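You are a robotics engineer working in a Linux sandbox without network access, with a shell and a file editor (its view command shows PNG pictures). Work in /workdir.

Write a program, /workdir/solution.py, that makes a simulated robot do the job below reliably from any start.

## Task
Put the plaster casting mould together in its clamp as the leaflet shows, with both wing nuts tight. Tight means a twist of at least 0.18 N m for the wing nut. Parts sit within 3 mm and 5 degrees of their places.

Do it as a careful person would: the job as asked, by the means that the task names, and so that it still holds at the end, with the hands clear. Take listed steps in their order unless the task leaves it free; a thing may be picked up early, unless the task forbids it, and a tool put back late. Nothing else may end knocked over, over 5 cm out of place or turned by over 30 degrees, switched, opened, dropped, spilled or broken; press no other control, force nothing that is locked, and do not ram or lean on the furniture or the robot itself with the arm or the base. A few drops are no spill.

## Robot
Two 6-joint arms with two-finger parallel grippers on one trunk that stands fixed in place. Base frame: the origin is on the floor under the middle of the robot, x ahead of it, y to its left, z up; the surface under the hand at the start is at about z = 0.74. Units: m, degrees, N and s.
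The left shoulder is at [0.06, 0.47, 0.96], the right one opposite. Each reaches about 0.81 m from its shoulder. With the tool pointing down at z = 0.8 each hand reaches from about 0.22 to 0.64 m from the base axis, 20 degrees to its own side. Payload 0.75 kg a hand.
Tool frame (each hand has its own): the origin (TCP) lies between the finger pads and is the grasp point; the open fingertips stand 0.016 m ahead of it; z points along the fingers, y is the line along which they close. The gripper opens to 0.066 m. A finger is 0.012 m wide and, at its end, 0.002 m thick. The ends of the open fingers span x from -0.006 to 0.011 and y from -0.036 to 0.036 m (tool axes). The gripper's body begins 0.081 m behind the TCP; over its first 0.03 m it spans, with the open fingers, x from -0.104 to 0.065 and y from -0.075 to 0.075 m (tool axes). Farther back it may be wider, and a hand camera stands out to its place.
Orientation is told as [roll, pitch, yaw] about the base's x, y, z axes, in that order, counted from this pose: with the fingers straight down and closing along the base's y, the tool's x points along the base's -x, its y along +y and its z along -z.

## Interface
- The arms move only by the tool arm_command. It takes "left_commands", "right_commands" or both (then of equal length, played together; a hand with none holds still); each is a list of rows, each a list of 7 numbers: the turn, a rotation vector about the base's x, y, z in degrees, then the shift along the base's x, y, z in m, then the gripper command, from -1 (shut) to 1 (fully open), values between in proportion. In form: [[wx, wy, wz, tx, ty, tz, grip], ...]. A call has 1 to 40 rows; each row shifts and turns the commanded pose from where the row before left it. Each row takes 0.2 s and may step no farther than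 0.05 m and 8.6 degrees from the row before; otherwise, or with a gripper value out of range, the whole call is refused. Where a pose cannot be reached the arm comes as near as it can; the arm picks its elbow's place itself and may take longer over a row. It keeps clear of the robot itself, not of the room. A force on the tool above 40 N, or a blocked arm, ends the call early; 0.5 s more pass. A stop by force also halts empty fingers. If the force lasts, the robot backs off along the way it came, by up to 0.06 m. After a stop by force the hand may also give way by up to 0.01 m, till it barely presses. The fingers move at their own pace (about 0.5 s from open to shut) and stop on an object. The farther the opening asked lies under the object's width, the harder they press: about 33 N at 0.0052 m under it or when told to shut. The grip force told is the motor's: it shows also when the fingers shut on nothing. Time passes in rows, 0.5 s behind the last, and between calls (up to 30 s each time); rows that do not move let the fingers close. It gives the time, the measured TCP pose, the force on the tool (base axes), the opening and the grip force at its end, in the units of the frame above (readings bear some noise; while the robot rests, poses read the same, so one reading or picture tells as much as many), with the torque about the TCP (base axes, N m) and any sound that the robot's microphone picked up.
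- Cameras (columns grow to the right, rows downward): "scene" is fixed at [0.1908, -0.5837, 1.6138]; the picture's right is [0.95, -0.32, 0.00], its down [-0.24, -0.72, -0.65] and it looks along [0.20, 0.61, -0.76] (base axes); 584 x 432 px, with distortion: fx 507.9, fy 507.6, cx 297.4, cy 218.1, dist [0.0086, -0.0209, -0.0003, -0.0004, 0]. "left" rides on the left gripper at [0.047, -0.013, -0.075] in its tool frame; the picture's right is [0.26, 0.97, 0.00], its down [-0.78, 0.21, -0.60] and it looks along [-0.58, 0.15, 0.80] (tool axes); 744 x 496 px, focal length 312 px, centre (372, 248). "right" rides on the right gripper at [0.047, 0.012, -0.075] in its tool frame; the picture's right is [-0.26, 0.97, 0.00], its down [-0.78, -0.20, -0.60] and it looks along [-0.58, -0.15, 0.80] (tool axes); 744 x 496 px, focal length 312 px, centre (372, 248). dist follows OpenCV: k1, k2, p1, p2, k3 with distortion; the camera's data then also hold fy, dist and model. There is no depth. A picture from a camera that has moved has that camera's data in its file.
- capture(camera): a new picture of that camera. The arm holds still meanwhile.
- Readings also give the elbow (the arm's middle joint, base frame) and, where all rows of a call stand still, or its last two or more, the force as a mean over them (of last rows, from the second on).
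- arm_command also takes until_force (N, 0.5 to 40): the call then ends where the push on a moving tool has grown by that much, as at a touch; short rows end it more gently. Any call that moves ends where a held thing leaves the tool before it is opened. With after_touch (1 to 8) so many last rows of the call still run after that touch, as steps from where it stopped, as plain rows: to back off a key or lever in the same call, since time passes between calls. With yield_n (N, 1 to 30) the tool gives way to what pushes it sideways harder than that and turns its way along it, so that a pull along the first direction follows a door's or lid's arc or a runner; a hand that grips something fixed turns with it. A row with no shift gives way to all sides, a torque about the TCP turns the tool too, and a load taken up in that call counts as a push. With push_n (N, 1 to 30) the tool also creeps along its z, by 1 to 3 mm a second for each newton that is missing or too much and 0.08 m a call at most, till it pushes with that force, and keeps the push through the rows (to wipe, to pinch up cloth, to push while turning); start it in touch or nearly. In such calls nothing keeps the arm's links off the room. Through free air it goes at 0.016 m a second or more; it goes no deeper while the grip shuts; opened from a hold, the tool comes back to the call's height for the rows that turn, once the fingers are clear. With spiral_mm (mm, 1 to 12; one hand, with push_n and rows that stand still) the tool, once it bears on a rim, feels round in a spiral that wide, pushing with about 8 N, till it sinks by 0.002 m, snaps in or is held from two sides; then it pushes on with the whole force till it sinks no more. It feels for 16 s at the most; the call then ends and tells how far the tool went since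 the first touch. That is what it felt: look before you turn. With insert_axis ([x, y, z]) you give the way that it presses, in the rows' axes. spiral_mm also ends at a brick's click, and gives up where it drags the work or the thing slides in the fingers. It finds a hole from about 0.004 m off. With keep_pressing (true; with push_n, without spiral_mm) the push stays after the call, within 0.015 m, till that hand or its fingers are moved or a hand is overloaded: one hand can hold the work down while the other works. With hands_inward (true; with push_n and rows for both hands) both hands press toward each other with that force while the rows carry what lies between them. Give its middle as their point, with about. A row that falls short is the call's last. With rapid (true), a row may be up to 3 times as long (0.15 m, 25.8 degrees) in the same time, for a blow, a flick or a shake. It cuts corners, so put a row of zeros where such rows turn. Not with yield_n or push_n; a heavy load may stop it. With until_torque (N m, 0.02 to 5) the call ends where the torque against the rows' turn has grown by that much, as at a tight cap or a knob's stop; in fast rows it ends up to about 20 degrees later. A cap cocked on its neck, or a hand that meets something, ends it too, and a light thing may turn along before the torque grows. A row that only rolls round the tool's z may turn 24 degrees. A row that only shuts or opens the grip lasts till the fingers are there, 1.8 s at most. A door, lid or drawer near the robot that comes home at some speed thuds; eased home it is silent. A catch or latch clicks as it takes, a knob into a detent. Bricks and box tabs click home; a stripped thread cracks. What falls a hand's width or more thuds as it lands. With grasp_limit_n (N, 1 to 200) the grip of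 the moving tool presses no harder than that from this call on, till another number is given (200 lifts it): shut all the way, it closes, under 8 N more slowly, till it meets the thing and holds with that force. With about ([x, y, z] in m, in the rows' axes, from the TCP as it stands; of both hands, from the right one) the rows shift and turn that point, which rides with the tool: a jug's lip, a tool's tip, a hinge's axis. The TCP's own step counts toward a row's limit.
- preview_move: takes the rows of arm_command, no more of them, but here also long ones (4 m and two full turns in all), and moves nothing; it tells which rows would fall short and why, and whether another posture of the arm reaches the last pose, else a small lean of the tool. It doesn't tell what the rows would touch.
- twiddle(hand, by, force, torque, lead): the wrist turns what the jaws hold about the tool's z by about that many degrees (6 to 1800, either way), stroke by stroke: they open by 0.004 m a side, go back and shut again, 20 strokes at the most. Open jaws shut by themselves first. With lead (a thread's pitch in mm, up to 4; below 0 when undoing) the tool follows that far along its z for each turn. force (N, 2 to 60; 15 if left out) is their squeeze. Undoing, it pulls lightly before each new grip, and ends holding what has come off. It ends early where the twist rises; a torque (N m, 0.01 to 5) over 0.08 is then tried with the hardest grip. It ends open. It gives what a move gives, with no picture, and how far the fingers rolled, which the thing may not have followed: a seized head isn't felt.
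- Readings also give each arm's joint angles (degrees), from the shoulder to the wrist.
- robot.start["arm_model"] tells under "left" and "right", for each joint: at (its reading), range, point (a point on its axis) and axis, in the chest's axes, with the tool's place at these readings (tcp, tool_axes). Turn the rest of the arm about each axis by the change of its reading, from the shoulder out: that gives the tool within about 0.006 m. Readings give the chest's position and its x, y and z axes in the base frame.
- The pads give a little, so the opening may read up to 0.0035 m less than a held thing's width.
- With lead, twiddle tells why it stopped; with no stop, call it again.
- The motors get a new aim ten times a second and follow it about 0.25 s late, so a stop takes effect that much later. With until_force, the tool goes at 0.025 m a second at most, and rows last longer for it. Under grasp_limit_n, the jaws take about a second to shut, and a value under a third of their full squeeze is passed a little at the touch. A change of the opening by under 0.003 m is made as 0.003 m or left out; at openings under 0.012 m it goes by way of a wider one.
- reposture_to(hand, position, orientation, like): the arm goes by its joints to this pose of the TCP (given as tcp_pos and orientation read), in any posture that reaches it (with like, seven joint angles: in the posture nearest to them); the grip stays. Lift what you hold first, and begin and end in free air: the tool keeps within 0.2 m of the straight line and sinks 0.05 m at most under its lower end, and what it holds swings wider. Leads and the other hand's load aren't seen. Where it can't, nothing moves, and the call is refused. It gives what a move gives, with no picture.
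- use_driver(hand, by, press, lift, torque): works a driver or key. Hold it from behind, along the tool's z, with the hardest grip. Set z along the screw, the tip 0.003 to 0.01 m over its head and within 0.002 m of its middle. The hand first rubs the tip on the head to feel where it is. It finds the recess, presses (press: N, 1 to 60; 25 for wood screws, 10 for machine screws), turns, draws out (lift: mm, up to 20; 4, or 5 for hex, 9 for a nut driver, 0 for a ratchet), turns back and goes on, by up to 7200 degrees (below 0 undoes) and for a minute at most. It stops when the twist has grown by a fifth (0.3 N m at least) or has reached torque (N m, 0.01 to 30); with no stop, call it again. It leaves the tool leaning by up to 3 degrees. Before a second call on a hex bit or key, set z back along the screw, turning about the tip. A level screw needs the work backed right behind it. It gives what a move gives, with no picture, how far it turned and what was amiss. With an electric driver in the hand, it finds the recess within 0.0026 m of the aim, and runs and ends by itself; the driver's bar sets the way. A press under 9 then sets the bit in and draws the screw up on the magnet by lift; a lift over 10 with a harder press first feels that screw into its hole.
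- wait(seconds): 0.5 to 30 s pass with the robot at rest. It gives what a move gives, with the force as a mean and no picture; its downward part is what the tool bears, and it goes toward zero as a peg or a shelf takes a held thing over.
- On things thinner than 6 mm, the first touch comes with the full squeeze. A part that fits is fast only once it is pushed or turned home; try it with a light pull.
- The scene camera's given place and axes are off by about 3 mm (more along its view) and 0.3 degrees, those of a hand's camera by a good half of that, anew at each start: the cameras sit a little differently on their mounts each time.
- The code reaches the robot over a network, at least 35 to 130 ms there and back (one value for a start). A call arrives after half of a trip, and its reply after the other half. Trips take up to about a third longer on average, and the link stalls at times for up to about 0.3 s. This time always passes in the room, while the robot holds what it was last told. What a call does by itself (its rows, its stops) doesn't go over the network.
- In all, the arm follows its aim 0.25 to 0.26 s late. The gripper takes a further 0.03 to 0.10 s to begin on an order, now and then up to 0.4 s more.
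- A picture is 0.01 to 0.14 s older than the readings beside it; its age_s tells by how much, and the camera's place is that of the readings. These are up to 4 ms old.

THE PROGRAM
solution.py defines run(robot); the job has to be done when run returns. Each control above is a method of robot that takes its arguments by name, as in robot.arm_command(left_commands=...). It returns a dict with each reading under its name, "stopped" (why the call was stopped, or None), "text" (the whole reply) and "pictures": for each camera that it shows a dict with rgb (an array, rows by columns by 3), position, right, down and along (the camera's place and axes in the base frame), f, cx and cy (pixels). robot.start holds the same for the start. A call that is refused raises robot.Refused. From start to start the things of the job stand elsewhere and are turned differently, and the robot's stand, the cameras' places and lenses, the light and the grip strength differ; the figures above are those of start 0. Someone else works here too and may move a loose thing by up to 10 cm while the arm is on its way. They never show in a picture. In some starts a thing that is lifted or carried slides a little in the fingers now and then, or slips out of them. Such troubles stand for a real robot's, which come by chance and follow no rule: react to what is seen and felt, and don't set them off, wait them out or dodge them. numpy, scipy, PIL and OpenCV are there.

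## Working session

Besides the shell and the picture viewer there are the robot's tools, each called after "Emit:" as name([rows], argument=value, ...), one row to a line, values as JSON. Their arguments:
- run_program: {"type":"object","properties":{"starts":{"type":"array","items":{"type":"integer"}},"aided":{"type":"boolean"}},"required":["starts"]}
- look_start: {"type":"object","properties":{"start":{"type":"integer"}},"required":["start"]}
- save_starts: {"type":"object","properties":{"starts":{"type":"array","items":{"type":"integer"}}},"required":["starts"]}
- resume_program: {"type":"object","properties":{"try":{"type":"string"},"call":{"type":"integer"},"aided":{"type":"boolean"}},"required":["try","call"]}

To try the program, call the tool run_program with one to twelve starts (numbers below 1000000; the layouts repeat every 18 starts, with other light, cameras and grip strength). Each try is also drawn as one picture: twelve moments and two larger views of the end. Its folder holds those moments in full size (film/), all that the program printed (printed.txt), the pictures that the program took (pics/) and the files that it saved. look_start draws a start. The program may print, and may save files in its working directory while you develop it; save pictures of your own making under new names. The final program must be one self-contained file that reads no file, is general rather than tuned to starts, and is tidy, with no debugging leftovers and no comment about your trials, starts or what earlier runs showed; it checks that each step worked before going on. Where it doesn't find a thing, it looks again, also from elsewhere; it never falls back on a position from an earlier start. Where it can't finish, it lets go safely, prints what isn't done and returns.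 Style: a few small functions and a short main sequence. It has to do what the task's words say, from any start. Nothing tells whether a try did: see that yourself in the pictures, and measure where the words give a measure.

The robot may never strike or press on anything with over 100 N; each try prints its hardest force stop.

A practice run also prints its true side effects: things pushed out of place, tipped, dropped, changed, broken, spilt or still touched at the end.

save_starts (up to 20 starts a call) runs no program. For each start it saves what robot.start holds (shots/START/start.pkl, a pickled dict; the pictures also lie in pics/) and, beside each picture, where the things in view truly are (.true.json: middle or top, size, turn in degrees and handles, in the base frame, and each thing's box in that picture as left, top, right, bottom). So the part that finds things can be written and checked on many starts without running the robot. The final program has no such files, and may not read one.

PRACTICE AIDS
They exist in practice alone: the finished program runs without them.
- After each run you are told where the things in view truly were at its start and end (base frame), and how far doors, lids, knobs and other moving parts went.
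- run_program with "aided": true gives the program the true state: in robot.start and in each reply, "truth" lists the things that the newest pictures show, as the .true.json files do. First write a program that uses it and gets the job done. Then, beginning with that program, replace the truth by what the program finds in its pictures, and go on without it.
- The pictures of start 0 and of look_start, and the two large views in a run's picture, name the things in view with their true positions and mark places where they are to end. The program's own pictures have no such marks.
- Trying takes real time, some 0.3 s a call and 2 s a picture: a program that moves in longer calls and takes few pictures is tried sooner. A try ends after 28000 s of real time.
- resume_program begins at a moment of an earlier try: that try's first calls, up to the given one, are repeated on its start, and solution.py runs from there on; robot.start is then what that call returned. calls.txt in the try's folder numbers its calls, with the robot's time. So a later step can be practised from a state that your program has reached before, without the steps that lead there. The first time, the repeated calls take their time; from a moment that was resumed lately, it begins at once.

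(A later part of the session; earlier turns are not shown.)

```bash
cd /workdir; cat src/p4_cell.py src/p5_plan.py
```

```text
# ---------------------------------------------------------------- looking and moving about

KINDS = ["clamp", "leaflet", "foot", "collar", "bar", "side", "side", "side", "side", "nut", "nut"]
PARKED = np.array([65, -20, 105, 0, 95, 0])
PLAY = {"foot": flat(0.7, 0.5), "side": flat(0.4, 0.4), "collar": flat(0.5, 0.4),
        "bar": np.array([0.7, 0.7, 0.2, 0.2, 0.2, 0.4]), "nut": np.array([0.15, 0.15, 0.4, 0.2, 0.2, 6])}
SLIP = np.array([1, 0.4, 1, 1, 1.5, 1.2])
ROOMY, LEVELS = 22, (0, 90, 130, 170, 210, 250, 290, 340)


class Cell:
    """The robot and everything that it knows of its table."""

    def __init__(self, robot):
        self.robot, self.belief = robot, Belief()
        self.things = [Thing(self.belief, kind) for kind in KINDS]
        self.clamp, self.foot, self.parts = self.things[0], self.things[2], self.things[2:]
        self.margin, self.reserved = 5, []
        self.arms = [Arm(robot, self.belief, hand) for hand in SHOULDER]
        self.scene = Frame(self.belief).put(camera_pose(robot.start["pictures"]["scene"]), loose(3, 0.3))

    def capture(self, arm):
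        if arm is None:
            return View(self.robot.capture(camera="scene")["pictures"]["scene"], self.scene, self.things)
        picture = self.robot.capture(camera=arm.hand)["pictures"][arm.hand]
        arm.linkage.q = joints(arm.hand, camera_pose(picture) @ inv(arm.mount))
        if np.abs(arm.linkage.q - arm.seen_at).max() > 0.05:
            arm.tool.put(np.eye(4), loose(0.7, 0.15), arm.linkage)
            arm.linkage.drift(np.full(6, 0.06))
        arm.seen_at = arm.linkage.q
        return View(picture, arm.camera, self.things + [a.fingers for a in self.arms])

    def other(self, arm):
        return self.arms[arm is self.arms[0]]

    def look(self, arm=None, seek=()):
        """Take a picture and bring what is known up to date; search it for lost things of the kinds in seek."""
        view = self.capture(arm)
        if arm and not arm.load:
            measure(view, arm.fingers)
        for thing in sorted(view.known(), key=lambda t: t.parent is not None and not t.seat):
            if thing.kind in ("leaflet", "fingers"):
                continue
            if thing.seat:
                thing.rattle(PLAY[thing.kind])
            elif thing.parent is None and thing is not self.clamp:
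                thing.nudge(1.5, 1.5)
            thing.score = measure(view, thing)
            if thing.score is not None and thing.parent is None and thing is not self.clamp:
                thing.lost = thing.score < (NEEDED[thing.kind] if thing.lost else TRUSTED)
        moved = {t.kind for t in self.things if t.lost and t.score is not None}
        for kind in sorted(moved | set(seek), key=KINDS.index):
            search(view, [t for t in self.things if t.kind == kind and t.lost])
        return view

    def obstacles(self, but=()):
        held = [arm.load for arm in self.arms]
        return self.reserved + [(t.shape, t.pose()) for t in self.things
                                if t.anchor is not None and t not in held and t not in but]

    def room(self, arm, T, obstacles):
        """The least distance of the hand, with what it holds, from the obstacles."""
        moving = arm.body(T, max(arm.width, arm.opening))
        if arm.load:
            moving.append((arm.load.shape, T @ arm.load.local()))
        return min(clearance(*body, *obstacle) for body in moving for obstacle in obstacles + TABLE_AND_TRUNK)

    def way(self, arm, goal, level):
        """Joint readings that lead up to a level, across and down to goal."""
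        legs = []
        for T in (arm.tool.pose(), goal):
            rise = max(0, level - T[2, 3])
            legs.append([arm.aim(T)] + [arm.aim(arm.within_reach(shift(z=z) @ T)).clip(*STOPS)
                                        for z in np.linspace(0, rise, 2 + int(rise // 25))[1:] if rise])
        a, b = legs[0][-1], legs[1][-1]
        count = 2 + int((np.abs(b - a) / [3.5, 3.5, 5, 7, 7, 7]).max())
        return legs[0][1:] + list(np.linspace(a, b, count))[1:] + legs[1][-2::-1]

    def clearest_way(self, arm, goal, obstacles, levels):
        """The lowest way to goal that is clear, or else the clearest."""
        ends, best = [arm.tool.pose(), goal], (-np.inf, None)
        tight = [self.room(arm, T, obstacles) - 2 for T in ends]

        def spare(q):
            T = arm.true(q)
            needed = min(ROOMY, *(room + 0.1 * norm(untwist(inv(E) @ T)) for room, E in zip(tight, ends)))
            return self.room(arm, T, obstacles) - needed

        for level in levels:
            path = self.way(arm, goal, level)
            least = min(0, *map(spare, path))
            best = max(best, (least - level / 200, path), key=lambda b: b[0])
            if least == 0:
                break
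        return best[1]

    def travel(self, arm, goal):
        """Go to a pose, slowly over the last stretch near things. If the arm is stopped, it tries a high way once."""
        other = self.other(arm)
        obstacles = self.obstacles() + other.body(other.tool.pose(), other.opening)
        for levels in (LEVELS, LEVELS[-2:]):
            arm.synchronise(anyway=not arm.load and self.room(arm, arm.tool.pose(), obstacles) > ROOMY + 5)
            path = self.clearest_way(arm, goal, obstacles, levels)
            split = len(path)
            while split and self.room(arm, arm.true(path[split - 1]), obstacles) < ROOMY + 5:
                split -= 1
            if arm.follow(path[:split], 0.65 if arm.load else 0.9) and arm.follow(path[split:], 0.25):
                return
        raise Trouble("the arm was stopped on its way")

    def park(self, but=None):
        for arm in self.arms:
            if arm is not but and np.abs(arm.linkage.q - PARKED).max() > 5:
                self.travel(arm, arm.true(PARKED))

    def look_at(self, arm, point, distance, roll=0, tilt=0, seek=()):
        """Look at a point from above, or as nearly so as the arm reaches."""
        self.park(but=arm)
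        for lean in range(tilt, 70, 5):
            T = arm.viewpoint(point, distance, lean, roll)
            if arm.reaches(T) and self.room(arm, T, self.obstacles()) > 25:
                self.travel(arm, T)
                return self.look(arm, seek)
        return None

    def watch(self, arm, thing, pose, tools):
        """Bring the other hand's camera to where it best sees a thing at a pose while arm works at these tool poses."""
        watcher, points = self.other(arm), carry(pose, thing.shape.points[::7])
        obstacles = self.obstacles(but=[thing]) + [body for T in tools for body in arm.body(T, arm.opening)]
        best, watcher.opening = (np.inf, None), WIDEST
        for distance, tilt, swing in product((230, 270, 320, 380), (25, 40, 55), (-30, -15, 0, 15, 30)):
            T = watcher.viewpoint(carry(pose, thing.shape.centre) * [1, 1, 0.8], distance, tilt, swing=swing)
            cost = distance / 100 + ((tilt - 40) / 25) ** 2 + (swing / 50) ** 2
            if cost < best[0] and watcher.reaches(T) and self.room(watcher, T, obstacles) > 28:
                eye = (T @ watcher.mount)[:3, 3]
                hidden = cast(obstacles, eye, unit(points - eye))[0] < norm(points - eye, axis=1) - 2
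                best = min(best, (cost + 4 * hidden.mean(), T), key=lambda b: b[0])
        if best[1] is not None:
            self.travel(watcher, best[1])

    def nearest_arm(self, point):
        return min(self.arms, key=lambda arm: norm(SHOULDER[arm.hand] - point))

    def find(self, things):
        """Look for lost things with the scene camera, then with the hands: at any leads, and all over the table."""
        def missing():
            return {thing.kind for thing in things if thing.lost}

        def visits(lead):
            return sum(norm(lead.place - place) < 40 for place in visited)

        if not missing():
            return
        leads, visited = [Lead(0.7, t.kind, t.middle()) for t in things if t.lost and t.anchor is not None], []
        leads += [Lead(0.36, None, np.array([x, y, 0])) for y in (-150, -400, 100, 350, 550) for x in (400, 620)]
        self.park()
        view = self.look(seek=missing())
        while missing() and len(visited) < 26:
            found = [thing.middle() for thing in self.parts if not thing.lost]
            leads = [lead for lead in leads + (view.leads if view else [])
                     if not lead.kind or lead.kind in missing() and all(norm(lead.place - p) > 25 for p in found)]
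            lead = max(leads, key=lambda lead: lead.score - 0.2 * visits(lead))
            distance, roll = min(330, 170 + 1.5 * SHAPES[lead.kind or "clamp"].radius), (0, 70, -70)[visits(lead) % 3]
            view = self.look_at(self.nearest_arm(lead.place), lead.place, distance, roll, 10, missing())
            visited.append(lead.place)
            for thing in things:
                thing.fell |= thing.lost and thing.anchor is not None and len(visited) > 1
        for thing in things:
            if thing.lost:
                thing.put(None, FIRM)

    def survey(self):
        """Find the clamp, calibrate both arms on it, and find the parts."""
        self.park()
        self.look(seek=KINDS)
        self.find([self.clamp])
        if self.clamp.lost:
            raise Trouble("the clamp was not found")
        for arm in self.arms:
            good = 0
            for distance, roll, tilt in ((380, 0, 0), (320, 50, 0), (300, -50, 20), (350, 90, 0), (330, -20, 10)):
                if good < 3 and self.look_at(arm, self.clamp.pose()[:3, 3], distance, roll, tilt, seek=KINDS):
                    good += (self.clamp.score or 0) >= TRUSTED
        self.find(self.parts)


# ---------------------------------------------------------------- choosing grasps

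BACK_OFF, REGRASP, DEAD_END, SHORTLIST = 45, 2.5, 40, 40
Pinch = namedtuple("Pinch", "place direction width opening cost slant lean past", defaults=(0, 0, 0, 0))
PINCHES = {
    "foot": [Pinch((0, 0, 15), a, 42, 62, past=5) for a in range(0, 180, 15)],
    "side": [Pinch((0, 37, z), 0, 16, 36, cost, slant=40, lean=20) for z, cost in ((53, 0), (58, 1.5))],
    "collar": [Pinch(carry(turn("z", a), np.array([0, 43, 8.5])), a, 24, 44, slant=30) for a in range(0, 360, 90)],
    "bar": [Pinch((0, y, 3), 90, 50, 66, (y / 30) ** 2, slant=16) for y in range(-60, 61, 15)]
    + [Pinch((x, 0, 3), 90, 10, 24, cost=5, lean=20) for x in (-20, 20)],
    "nut": [Pinch((0, 0, 7), 0, 38, 58, slant=20, lean=15, past=5)]
    + [Pinch((0, 0, 2.5), a, 18, 52, cost=2, lean=10, past=7) for a in range(60, 121, 5)]
    + [Pinch((0, y, 10), 90, 4, 22, cost=3, slant=24, lean=10, past=5) for y in (-17, 17)],
    "lying nut": [Pinch((12, 0, 1), 0, 38, 52, slant=24, past=5)],
}


class Grasp:
    """The tool tilts about the line of the jaws. To reach far it may also slant or lean; the part then gives way."""

    def __init__(self, pinch, rest, flip, tilt, slant, lean):
        self.width, self.tilt, self.slant, self.lean = pinch.width, tilt, slant, lean
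        self.opening = min(WIDEST, round(pinch.opening + (abs(slant) + abs(lean)) * (pinch.width > 10) / 2))
        x, y, z = pinch.place
        z = max(z, min(z, 2.5) + self.opening / 2 * abs(np.sin(np.radians(lean)))) + 5.5 * abs(np.sin(np.radians(tilt)))
        self.at = inv(rest) @ shift(x, y, z) @ turn("z", pinch.direction + flip)
        self.firm = slant == 0 and abs(lean) <= 5 and pinch.width > 5
        self.awkward = (max(0, abs(tilt) - 30) / 8) ** 2 + pinch.cost  # What it costs more to seat a part so.
        self.cost = pinch.cost + (tilt / 30) ** 2 + abs(slant) / 4 + abs(lean) / 3
        self.past = pinch.past * np.sin(np.radians(tilt))  # Tilted fingers reach past the middle of a round part.
        self.pose = self.skewed(1)

    def skewed(self, share):
        return (self.at @ turn("z", share * self.slant) @ shift(x=-self.past)
                @ turn("x", share * self.lean) @ turn("y", self.tilt) @ DOWN @ shift(*-TIP))


@lru_cache(None)
def grasps(kind):
    rest = FALLEN["nut"][0] if kind == "lying nut" else np.eye(4)
    return [Grasp(pinch, rest, *angles) for pinch in PINCHES[kind] for angles in product(
        (0, 180), range(-55, 56, 5), np.unique(np.linspace(-pinch.slant, pinch.slant, 9)), range(-pinch.lean, pinch.lean + 1, 5))]


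class Target:
    """Where a part may go, the cost of going there, and how high above it a part that misses would land."""

    def __init__(self, local, cost, step=None, base=None):
        self.local, self.cost, self.step, self.base = local, cost, step, base
        self.rim, self.outward = (step.rim, step.outward) if step else (0, 0)

    def pose(self, height=0, outward=0):
        return shift(z=height) @ (self.base.pose() if self.base else np.eye(4)) @ self.local @ shift(y=outward)

    def above(self):
        return self.pose(self.rim + 16, 2 * self.outward)

    def opening(self, width):
        """How far the fingers open to let go here; a part that leans needs room to right itself."""
        return min(WIDEST, round(width + 12 + 2 * np.degrees(np.arccos(min(1, self.local[2, 2])))))


def strain(arm, tools, above, wary=1):
    """What it costs an arm to work at these tool poses and at those above them; infinite if it can't."""
    q = arm.aim(tools)
    stretch = np.maximum(*(norm(wrist(arm.hand, T), axis=-1) for T in (tools, above)))
    fine = (stretch < REACH - 2) & ((q > LIMITS[0]) & (q < LIMITS[1])).all(-1)
    cost = wary * (np.maximum(0, stretch - 575) / 20) ** 2 + (q[..., 3] / 90) ** 2 + (q[..., 5] / 130) ** 4 + (20 / q[..., 4]) ** 2
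    return np.where(fine, cost, np.inf)


def take_costs(arm, poses, grasp):
    return strain(arm, poses @ grasp, shift(z=20) @ poses @ grasp)


def put_costs(arm, targets, tools):
    """For each target and each of these grasps, the cost of putting the part there; it may turn a little in the hand."""
    poses, above = (np.array(column)[:, None] @ tools for column in zip(*((t.pose(), t.above()) for t in targets)))
    return strain(arm, poses, above, wary=3) + [[t.cost] for t in targets]


def fits(cell, arm, thing, T, opening):
    """Whether the opened hand has room at T and on its way there."""
    obstacles = cell.obstacles(but=[thing]) + TABLE_AND_TRUNK
    return all(clearance(*body, *obstacle) > cell.margin for back in (5, BACK_OFF)
               for body in arm.body(T @ shift(z=-back), opening) for obstacle in obstacles)


def can_take(cell, arm, thing, grasp):
    return (clearance(gripper(grasp.opening - 5, arm.hand), grasp.pose, thing.shape, np.eye(4)) > -0.1
            and fits(cell, arm, thing, thing.pose() @ grasp.pose, grasp.opening))


def cheapest(table, allowed, count=1):
    """The indices of the lowest finite entries of a table that are allowed."""
    order = np.argsort(table, None)[:min(15 * SHORTLIST, np.isfinite(table).sum())]
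    return list(islice((i for i in zip(*np.unravel_index(order, table.shape)) if allowed(*i)), count))


def free_spots(cell, thing, seats):
    """Targets on the table; the best are those from which a part can be taken to a seat with a new grasp."""
    firm = [g for g in grasps(thing.kind) if g.firm]
    table = np.array([put_costs(arm, seats, np.array([g.pose for g in firm])) + [g.cost + g.awkward for g in firm]
                      for arm in cell.arms])
    endings = cheapest(table, lambda a, s, g: fits(
        cell, cell.arms[a], thing, seats[s].pose() @ firm[g].pose, seats[s].opening(firm[g].width)), SHORTLIST)
    poses = np.array([shift(x, y) @ turn("z", yaw) @ shift(*-thing.shape.centre[:2]) for x in range(320, 620, 55)
                      for y in range(-400, 401, 50) for yaw in range(0, SYMMETRY[thing.kind], 30)])
    onward = np.min([np.full(len(poses), DEAD_END)] + [
        table[a, s, g] + take_costs(cell.arms[a], poses, firm[g].pose) for a, s, g in endings], 0)
    obstacles = cell.obstacles(but=[thing])
    return [Target(T, REGRASP + cost) for T, cost in zip(poses, onward)
            if carry(T, thing.shape.sole)[:, 0].min() > 280
            and all(clearance(thing.shape, T, *obstacle) >= 30 for obstacle in obstacles)]


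def best_target(cell, arm, thing, tool, width, targets):
    """The cheapest target for a part in this grasp, with its cost."""
    table = put_costs(arm, targets, tool[None])[:, 0] if targets else np.zeros(0)
    for (t,) in cheapest(table, lambda t: fits(cell, arm, thing, targets[t].pose() @ tool, targets[t].opening(width))):
        return table[t], targets[t]
    return np.inf, None


Move = namedtuple("Move", "cost thing arm grasp targets", defaults=(np.inf, None, None, None, None))


def discourage(move):
    """Make moves like one that has failed dearer."""
    move.thing.failures[move.arm] += 1
    for grasp in grasps(move.thing.kind):
        grasp.cost += grasp.width == move.grasp.width and abs(grasp.tilt - move.grasp.tilt) <= 10


def access(cell, thing):
    """The least cost of taking a part at all."""
    options = grasps(thing.kind)
    table = np.array([take_costs(arm, thing.pose(), np.array([g.pose for g in options])) + [g.cost for g in options]
                      for arm in cell.arms])
    return min([np.inf] + [table[i] for i in cheapest(table, lambda a, g: can_take(cell, cell.arms[a], thing, options[g]))])


def best_move(cell, thing, targets):
    """The cheapest way to take a part to one of the targets."""
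    best, seating = Move(), any(t.step for t in targets)
    usable = [g for g in grasps("lying " * bool(tipped(thing.pose())) + thing.kind) if g.firm or not seating]
    tools = np.array([g.pose for g in usable])
    for arm in cell.arms if targets else ():
        taking = take_costs(arm, thing.pose(), tools) + [g.cost + seating * g.awkward for g in usable] + thing.failures[arm]
        least = taking + (put_costs(arm, targets, tools).min(0) if seating else min(t.cost for t in targets))
        for (g,) in cheapest(least, lambda g: can_take(cell, arm, thing, usable[g]), SHORTLIST):
            if least[g] < best.cost:
                cost = taking[g] + best_target(cell, arm, thing, tools[g], usable[g].width, targets)[0]
                best = Move(cost, thing, arm, usable[g], targets) if cost < best.cost else best
    return best


def plan(cell, things, seats):
    """The best next move of one of the things: to a seat, or to a spot where it can be grasped better; if any."""
    for cell.margin in (5, 3, 1):
        moves = [best_move(cell, thing, seats) for thing in things]
        if min(move.cost for move in moves) > REGRASP + 2:
            moves += [best_move(cell, thing, free_spots(cell, thing, seats)) for thing in things]
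        best = min(moves, key=lambda move: move.cost)
        if best.cost < DEAD_END:
            return best
    return None
```

```bash
cd /workdir; cat src/p6_handle.py src/p6z_tipped.py
```

```text
# ---------------------------------------------------------------- picking and placing

COLLAR_Z = FOOT_FLOOR + SIDE_HEIGHT - RECESS
BAR_Z = BOARD_TOP + COLLAR_Z + COLLAR_HEIGHT
THREAD_Z = ROD_TOP - 7.2
Step = namedtuple("Step", "name kind pose rim outward leans", defaults=(0, (0,)))
STEPS = [
    Step("foot", "foot", shift(z=BOARD_TOP), RECESS),
    Step("back side", "side", shift(z=FOOT_FLOOR) @ turn("z", -90), RECESS, 5, leans=range(0, 13, 3)),
    Step("left side", "side", shift(z=FOOT_FLOOR), RECESS, 5),
    Step("right side", "side", shift(z=FOOT_FLOOR) @ turn("z", 180), RECESS, 5),
    Step("front side", "side", shift(z=FOOT_FLOOR) @ turn("z", 90), RECESS, 6),
    Step("collar", "collar", shift(z=COLLAR_Z), RECESS),
    Step("bar", "bar", shift(z=BAR_Z), ROD_TOP - BAR_Z),
    Step("left wing nut", "nut", shift(0, ROD_Y, THREAD_Z), ROD_TOP - THREAD_Z),
    Step("right wing nut", "nut", shift(0, -ROD_Y, THREAD_Z), ROD_TOP - THREAD_Z),
]
MOULD = Shape(square(56, 56, BOARD_TOP, BAR_Z, PLASTER), box(-25, 25, -103, 103, BAR_Z, BAR_Z + BAR_HEIGHT), step=5)
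FINGERTIPS = TIP + [[0, 10, 0], [0, -10, 0]]


def seats(cell, step):
    """The poses in which a part may go into its place. The sides and the collar go by the foot."""
    base = cell.foot if step.kind in ("side", "collar") else cell.clamp
    heel = shift(*SHAPES[step.kind].sole[0])
    return [Target(step.pose @ turn("z", yaw) @ heel @ turn("x", lean) @ inv(heel), lean / 2, step, base)
            for yaw in range(0, 360, 15 if step.kind == "nut" else SYMMETRY[step.kind]) for lean in step.leans]


def seated(cell, step):
    """The part that is in a step's place, if any."""
    return next((thing for thing in cell.parts if thing.seat is step), None)


def undone(cell):
    return [step for step in STEPS if not seated(cell, step)]


def spots_for(cell, thing):
    """Free spots on the table, rated for the next step that needs such a part."""
    return free_spots(cell, thing, seats(cell, next(step for step in undone(cell) if step.kind == thing.kind)))


def offsets(thing, pose):
    """How far the corners of a part's sole lie from where they would be at a pose."""
    return carry(thing.pose(), thing.shape.sole) - carry(pose, thing.shape.sole)


def check_hold(cell, arm, watched=False, poses=()):
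    """See how the part lies in the hand, with the other hand's camera too if it watches; it may have slid or turned."""
    thing = arm.load
    fingertips = inv(thing.local()) @ shift(*TIP)
    thing.drift(SLIP / 2, fingertips)
    views = [cell.look(eye) for eye in [arm] + [cell.other(arm)] * watched]
    tool, obstacles = arm.tool.pose(), cell.obstacles() + TABLE_AND_TRUNK
    up = tool[2, :3]
    moves = [np.r_[-way * up, 0, 0, 0] for way in (0, -5, 5, 10)] + [
        np.r_[0, 0, 0, angle * axis] for angle in (-7, 7) for axis in (up, np.eye(3)[1])]
    for _ in range(3):
        rivals = [shift(*TIP) @ twist(move) @ shift(*-TIP) @ thing.local() for move in moves] + list(poses)
        rivals = [T for T in rivals if all(clearance(thing.shape, tool @ T, *obstacle) > -4 for obstacle in obstacles)]
        if not measure_from(views, thing, rivals, 2 * SLIP, fingertips):
            break


def close_in(cell, arm, thing, tool):
    """Bring the open fingers round a part, to a pose in its frame; gives whether they got there."""
    thing.origin = thing.pose()
    cell.park(but=arm)
    cell.travel(arm, arm.within_reach(thing.origin @ tool @ shift(z=-BACK_OFF)))
    for back, tolerance in ((22, 2.5), (0, 1.5)):
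        cell.look(arm)
        if thing.lost or norm(offsets(thing, thing.origin), axis=1).max() > 15:
            raise Trouble(f"the {thing.kind} is not where it was")
        if not arm.settle(arm.within_reach(thing.pose() @ tool @ shift(z=-back)), FINGERTIPS, tolerance):
            return False
    return True


def back_off(arm):
    arm.slide(arm.within_reach(arm.tool.pose() @ shift(z=-BACK_OFF)))


def pick(cell, move):
    """Take a part and lift it; if it isn't held as it should be, let it go again where it stood."""
    arm, thing, grasp = move.arm, move.thing, move.grasp
    arm.opening = grasp.opening
    if close_in(cell, arm, thing, grasp.pose):
        arm.grip(0)
    if not arm.opening and abs(arm.width - grasp.width) <= 7 and arm.width > 0.8:
        down = arm.tool.pose()
        arm.load = thing.put(inv(down) @ thing.pose(), loose(2, 2), arm.tool)
        arm.slide(arm.within_reach(shift(z=25) @ down))
        check_hold(cell, arm, poses=[] if grasp.firm else [inv(grasp.skewed(share)) for share in (0.5, 0)])
        if thing.score > 0.35 and norm(carry(thing.local() @ grasp.pose, TIP) - TIP) < 10:
            return
        arm.slide(down)
        arm.load = None
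        thing.lay(thing.origin, 4, 4)
    arm.grip(grasp.opening)
    back_off(arm)
    cell.look(arm)
    raise Trouble(f"the fingers did not get a good hold of the {thing.kind}")


def insert(cell, arm, target):
    """Bring the held part down into its place, unless it has turned in the hand so that this is out of reach.

    A side is drawn in against the foot's boss, which centres it. The bar and the nuts may feel for the rods.
    """
    thing, rim, outward = arm.load, target.rim, target.outward
    entered = rim - 2.5

    def tool(height, outward=0):
        return target.pose(height, outward) @ inv(thing.local())

    def height():
        check_hold(cell, arm, watched=bool(target.step))
        return offsets(thing, target.pose())[:, 2].mean()

    def aside():
        return norm(offsets(thing, target.pose())[:, :2].mean(0)) > 3 + outward / 2

    for attempt in range(5):
        for lift, tolerance in ((9, 2.5), (5, 1.1 if target.step and not outward else 2)):
            height()
            if target.step and not arm.reaches(tool(rim + lift, outward)):
                return False
            arm.settle(tool(rim + lift, outward), carry(thing.local(), thing.shape.sole), tolerance)
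        hovering = arm.command
        arm.slide(tool(rim + 2, outward), tool(rim + 1, -outward / 2), tool(rim - 5, -outward / 2))
        if not target.step:
            return True
        now = height()
        if now > max(1.5, rim - 6):
            circle = [turn("z", a) @ [2.5, 0, -2 - a / 60, 0] for a in range(0, 361, 45)]
            arm.slide(tool(now + 2), *[shift(*v[:3]) @ tool(now, -outward / 4) for v in circle], tool(now - 8))
            now = height()
        if now > entered and attempt and thing.kind in ("bar", "nut") and not aside():
            arm.send(arm.rows(arm.command, 1) * 2, push_n=5, spiral_mm=4, insert_axis=[0, 0, -1])
            now = height()
        if 2.5 < now < entered and not aside():
            arm.slide(tool(-5))
            now = height()
        if abs(now) < min(entered, 4.5) and not aside():
            return True
        arm.send(arm.rows(hovering, 0.3))
        arm.slide(shift(z=8) @ arm.tool.pose())
        arm.synchronise()
    raise Trouble(f"the {thing.kind} does not go into its place")


def gone(cell, thing):
    """Whether several new viewpoints agree that a part is not in its seat."""
    scores = (thing.score for roll, arm in product((0, 70), cell.arms) if cell.look_at(arm, thing.middle(), 230, roll, 10))
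    return all(score < 0.4 for score in scores if score is not None)


def check_seat(cell, arm, thing):
    """See with both cameras that a part has stayed in its seat and has knocked no side out; else they count as loose."""
    def scores(part):
        return [score for score in (agreement(view, part) for view in views) if score is not None]

    views, seat = [cell.look(eye) for eye in (arm, cell.other(arm))], thing.local()
    doubtful = [part for part in cell.parts if part.seat and part is not thing and part.kind == thing.kind == "side"
                and max(scores(part), default=1) < 0.3]
    if min(scores(thing), default=1) < 0.7:
        nearby = [shift(z=z) @ seat for z in (0, 3, 6)]
        measure_from([view for view in views if agreement(view, thing) is not None], thing, nearby, loose(2.5, 3))
        moved = norm(offsets(thing, thing.parent.pose() @ seat), axis=1).max() > 3.5 + 5 * (thing.kind == "nut")
        if moved and thing.score >= TRUSTED and min(scores(thing)) > 0.4:
            thing.put(thing.pose(), loose(1, 1)).seat = None
        else:
            thing.put(seat, PLAY[thing.kind], thing.parent)
            doubtful += [thing] * bool(moved or thing.score < TRUSTED)
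    for part in doubtful:
        if gone(cell, part):
            part.lose()


def place(cell, arm, target):
    """Put the held part down at a target, draw back and see where it is."""
    thing, step = arm.load, target.step
    down, above = (T @ inv(thing.local()) for T in (target.pose(), target.above()))
    cell.travel(arm, arm.within_reach(above))
    if step:
        cell.watch(arm, thing, target.pose(), [down, above, down @ shift(z=-BACK_OFF)])
    if not insert(cell, arm, target):
        return
    arm.load = None
    arm.grip(target.opening(arm.width))
    if step:
        thing.put(step.pose @ upright(inv(step.pose) @ target.local), PLAY[thing.kind], target.base).seat = step
    else:
        thing.lay(upright(thing.pose()), 2, 2)
    back_off(arm)
    if step:
        check_seat(cell, arm, thing)
    else:
        cell.look(arm)


def target_for_load(cell, arm, targets):
    """The best target for the way that a part really lies in the hand, if any."""
    for cell.margin in (4, 2, 0, -3):
        target = best_target(cell, arm, arm.load, inv(arm.load.local()), arm.width, targets)[1]
        if target:
            return target
    return None


def set_down(cell):
    """Put whatever is held on a free spot of the table, or else back where it came from."""
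    for arm in cell.arms:
        if arm.load:
            place(cell, arm, target_for_load(cell, arm, spots_for(cell, arm.load)) or Target(arm.load.origin, 0))


def carry_out(cell, move):
    """Pick a part and put it at one of the move's targets, or else on the table."""
    try:
        pick(cell, move)
        for _ in range(4):
            target = move.arm.load and target_for_load(cell, move.arm, move.targets)
            if target:
                place(cell, move.arm, target)
        if move.arm.load:
            raise Trouble(f"the {move.thing.kind} has turned too far in the hand")
    except Trouble as trouble:
        print(f"Trying again, since {trouble}.")
        discourage(move)
        with suppress(Trouble):
            set_down(cell)
    cell.find([move.thing])


def hemmed_in(cell, thing):
    """Whether the finished mould would make a part much harder to take."""
    cell.margin = 5
    now, cell.reserved = access(cell, thing), [(MOULD, cell.clamp.pose())]
    later, cell.reserved = access(cell, thing), []
    return later > now + 2 * REGRASP


def fetch_early(cell):
    """Bring out the parts that the finished mould would hem in."""
    for thing, _ in product(cell.parts[1:], range(3)):
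        if not thing.lost and hemmed_in(cell, thing):
            move = best_move(cell, thing, spots_for(cell, thing))
            if move.cost < DEAD_END:
                carry_out(cell, move)


def assemble(cell):
    """Work through the leaflet, always at the first step that isn't done."""
    tries = Counter()
    while undone(cell):
        step = undone(cell)[0]
        tries[step.name] += 1
        if tries[step.name] > 18:
            raise Trouble(f"the {step.name} could not be put in place")
        parts = [thing for thing in cell.parts if thing.kind == step.kind and not thing.seat]
        if all(thing.lost for thing in parts):
            cell.find(parts)
        found = [thing for thing in parts if not thing.lost]
        standing = [thing for thing in found if not tipped(thing.pose())]
        move = standing and plan(cell, standing, seats(cell, step))
        if move:
            carry_out(cell, move)
        elif not any(rescue(cell, thing) for thing in sorted(found, key=standing.__contains__)):
            raise Trouble(f"the {step.kind} " + ("is out of reach" if found else "was not found"))


# ---------------------------------------------------------------- parts that have fallen awkwardly

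PRESS, HOVER, HANDY = 11, 4, 5
Stroke = namedtuple("Stroke", "cost arm path opening", defaults=(np.inf, None, None, None))


def stroke(cell, thing, T, options):
    """Of several strokes at a part that lies at T, the cheapest that an arm has the reach and the room for."""
    def allowed(a, k):
        arm, (_, _, path, opening) = cell.arms[a], options[k]
        return (all(clearance(fingers(opening), path[0] @ shift(z=-back), thing.shape, T) > 1 for back in (0, 22))
                and all(fits(cell, arm, thing, tool, opening) for tool in path))

    paths = np.array([option.path for option in options])
    table = np.array([take_costs(arm, paths, np.eye(4)).mean(1) + [option.cost for option in options] for arm in cell.arms])
    for a, k in cheapest(table, allowed):
        return options[k]._replace(cost=table[a, k], arm=cell.arms[a])
    return Stroke()


def raising(cell, side, T):
    """How to set one open fingertip on a lying side, close to its sole, with the other one lower and beyond it."""
    on_back = T[2, 1] < 0
    edge = shift(y=44.8 if on_back else 15.6)
    standing = T @ edge @ turn("x", 90 if on_back else -95) @ inv(edge)
    if abs(T[2, 1]) < 0.98 or any(clearance(side.shape, standing, *body) < 10 for body in cell.obstacles(but=[side])):
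        return Stroke()
    x, y, z = carry(T, np.array([0, 22.8 if on_back else 44.8, 5]))
    options = []
    for slope, lean, flip in product((19, 26), range(-40, 41, 10), (1, -1)):
        opening = min(WIDEST, round((19 if on_back else 23) / np.sin(np.radians(slope))))
        tool = (shift(x, y, z + HOVER + 4 * abs(np.sin(np.radians(lean)))) @ turn("z", bearing(T[:3, 2])) @ turn("y", -slope)
                @ turn("x", lean) @ turn("z", 90 * flip) @ DOWN @ shift(y=flip * (opening / 2 + 1)) @ shift(*-TIP))
        options.append(Stroke((slope - 19) / 2 + (lean / 20) ** 2, None, [tool, tool @ shift(z=-30)], opening))
    return stroke(cell, side, T, options)


def roll_up(cell, side, best):
    """Stand up a side, which is too big to grasp when it lies: a fingertip presses on it and, as it shuts, rolls it over its edge."""
    arm, tool = best.arm, inv(side.pose()) @ best.path[0]
    arm.opening = best.opening
    if close_in(cell, arm, side, tool):
        hovering, T = arm.command, side.pose() @ tool
        ahead = -unit(side.pose()[:3, 2] * [1, 1, 0])
        arm.press(shift(z=-HOVER) @ T, ahead * max(0, 20 * abs(T[2, 1]) - 6) - [0, 0, PRESS])
        arm.grip(0)
        arm.send(arm.rows(hovering, 0.15))
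    arm.follow([arm.aim(arm.within_reach(arm.tool.pose() @ shift(z=-back))) for back in (15, 30, 50, 70)], 0.2)


def pushes(cell, thing):
    """Ways of fingertips that push a part along the table into free room, each with the pose in which it leaves the part."""
    T, obstacles = thing.pose(), cell.obstacles(but=[thing])
    middle = thing.middle()
    under = shift(*middle[:2]) @ turn("z", bearing(T[:3, 2 if tipped(T) else 0]))
    points = carry(inv(under) @ T, thing.shape.points)
    half, room = points.max(0), min(12, *(clearance(thing.shape, T, *obstacle) - 1 for obstacle in obstacles))
    for face, share, skew in product(range(4), (-0.7, -0.35, 0, 0.35, 0.7), (-20, 0, 20)):
        contact = turn("z", 90 * face) @ shift(half[face % 2] + 4, share * half[1 - face % 2], points[:, 2].min() + 8)
        point, push = contact[:3, 3], -(contact @ turn("z", skew))[:3, 0]
        step = twist(10 * np.r_[push, 0, 0, np.degrees(np.cross(point, push)[2]) / (0.5 * half[:2] @ half[:2])])
        way, at = [np.r_[carry(under @ contact, np.array([18, 0, 0])), 0], np.r_[carry(under, point), 0]], under
        for k in range(1, 13):
            at = at @ step
            way.append(np.r_[carry(at, point), k * bearing(step[:, 0])])
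            end = at @ inv(under) @ T
            if at[0, 3] < min(310, middle[0]) or any(clearance(thing.shape, end, *body) < room for body in obstacles):
                break
            if k % 2:
                yield np.array(way), end


def sweeping(cell, thing, way):
    """The stroke that takes the shut fingertips along a way, given as rows of a point and a turn."""
    heading = bearing(way[0, :3] - SHOULDER[cell.nearest_arm(way[0, :3]).hand])
    return stroke(cell, thing, thing.pose(), [Stroke((tilt / 30) ** 2, None, [
        shift(x, y, z) @ turn("z", heading) @ turn("y", -tilt) @ turn("z", roll + turned) @ DOWN @ shift(*-TIP)
        for x, y, z, turned in way], 0) for tilt in range(0, 56, 11) for roll in (0, -90, 90, 180)])


def toppling(cell, side):
    """The push that lays a side on its two ridges if it is balanced on one mitre."""
    T = side.pose()
    if not 0.6 < T[2, 1] < 0.8:
        return Stroke()
    top, outward = carry(T, np.array([np.sign(T[2, 0]) * 25, 44.8, 35])), unit(T[:3, 1] * [1, 1, 0])
    return sweeping(cell, side, np.array([np.r_[top + outward * way, 0] for way in (18, 0, -15, -30)]))


def shoving(cell, thing, now):
    """The push after which a part is clearly easier to raise or to take than now, if any."""
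    def hardship(T):
        astray = 30 + norm(spots - carry(T, thing.shape.centre)[:2], axis=1).min(initial=300) / 10
        return min(astray, raising(cell, thing, T).cost) if thing.kind == "side" and tipped(T) else astray

    spots = np.array([spot.local[:2, 3] for spot in spots_for(cell, thing)]).reshape(-1, 2)
    now = min(now, hardship(thing.pose()))
    ranked = sorted(((hardship(end) + len(way) / 8, way) for way, end in pushes(cell, thing)), key=lambda option: option[0])
    strokes = (sweeping(cell, thing, way) for cost, way in ranked if cost < now - 1)
    return next((s for s in strokes if s.arm), Stroke())


def shove(cell, thing, best):
    arm, path = best.arm, inv(thing.pose()) @ best.path
    arm.opening = 0
    if close_in(cell, arm, thing, path[0]):
        path = thing.pose() @ path
        arm.follow([arm.aim(T) for T in path], 0.15)
        thing.put(shift(*(path[-1] - path[1])[:2, 3] * 0.8) @ thing.pose(), FIRM)
        arm.slide(path[-2])
    back_off(arm)


def rescue(cell, thing):
    """Make a part that can't be taken to its place as it lies easier to take; gives whether there was a way."""
    cell.margin = 3
    if thing.kind == "nut" and tipped(thing.pose()) and raise_nut(cell, thing):
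        return True
    rolling = pushing = Stroke()
    if thing.kind == "side" and tipped(thing.pose()):
        rolling, pushing = raising(cell, thing, thing.pose()), toppling(cell, thing)
    if rolling.cost > HANDY and not pushing.arm:
        pushing = shoving(cell, thing, rolling.cost)
    if not (pushing.arm or rolling.arm):
        return False
    try:
        shove(cell, thing, pushing) if pushing.arm else roll_up(cell, thing, rolling)
    except Trouble as trouble:
        print(f"Trying again, since {trouble}.")
    thing.lose()
    cell.find([thing])
    return True


def raise_nut(cell, nut):
    """Take a nut by its wing tips and turn it upright, or lay it where that can be done; gives whether there was a way."""
    spots = spots_for(cell, nut)
    targets = [Target(spot.local @ shift(z=9.6 * abs(np.sin(np.radians(lean)))) @ turn("y", lean), spot.cost / 4 + abs(lean) / 10)
               for spot in spots for lean in range(-30, 31, 15)]
    poses = np.array([spot.local @ turn("z", flip) @ FALLEN["nut"][0] for spot in spots for flip in (0, 180)])
    turning = [g for g in grasps("lying nut") if g.firm and g.pose[2, 2] < -0.2]
    table = np.array([[take_costs(arm, poses, g.pose) + g.cost for g in turning] for arm in cell.arms])
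    targets += [Target(poses[p], 15 + table[a, g, p]) for a, g, p in cheapest(
        table, lambda a, g, p: fits(cell, cell.arms[a], nut, poses[p] @ turning[g].pose, WIDEST), SHORTLIST)]
    move = best_move(cell, nut, targets)
    if move.arm:
        carry_out(cell, move)
    return bool(move.arm)
```

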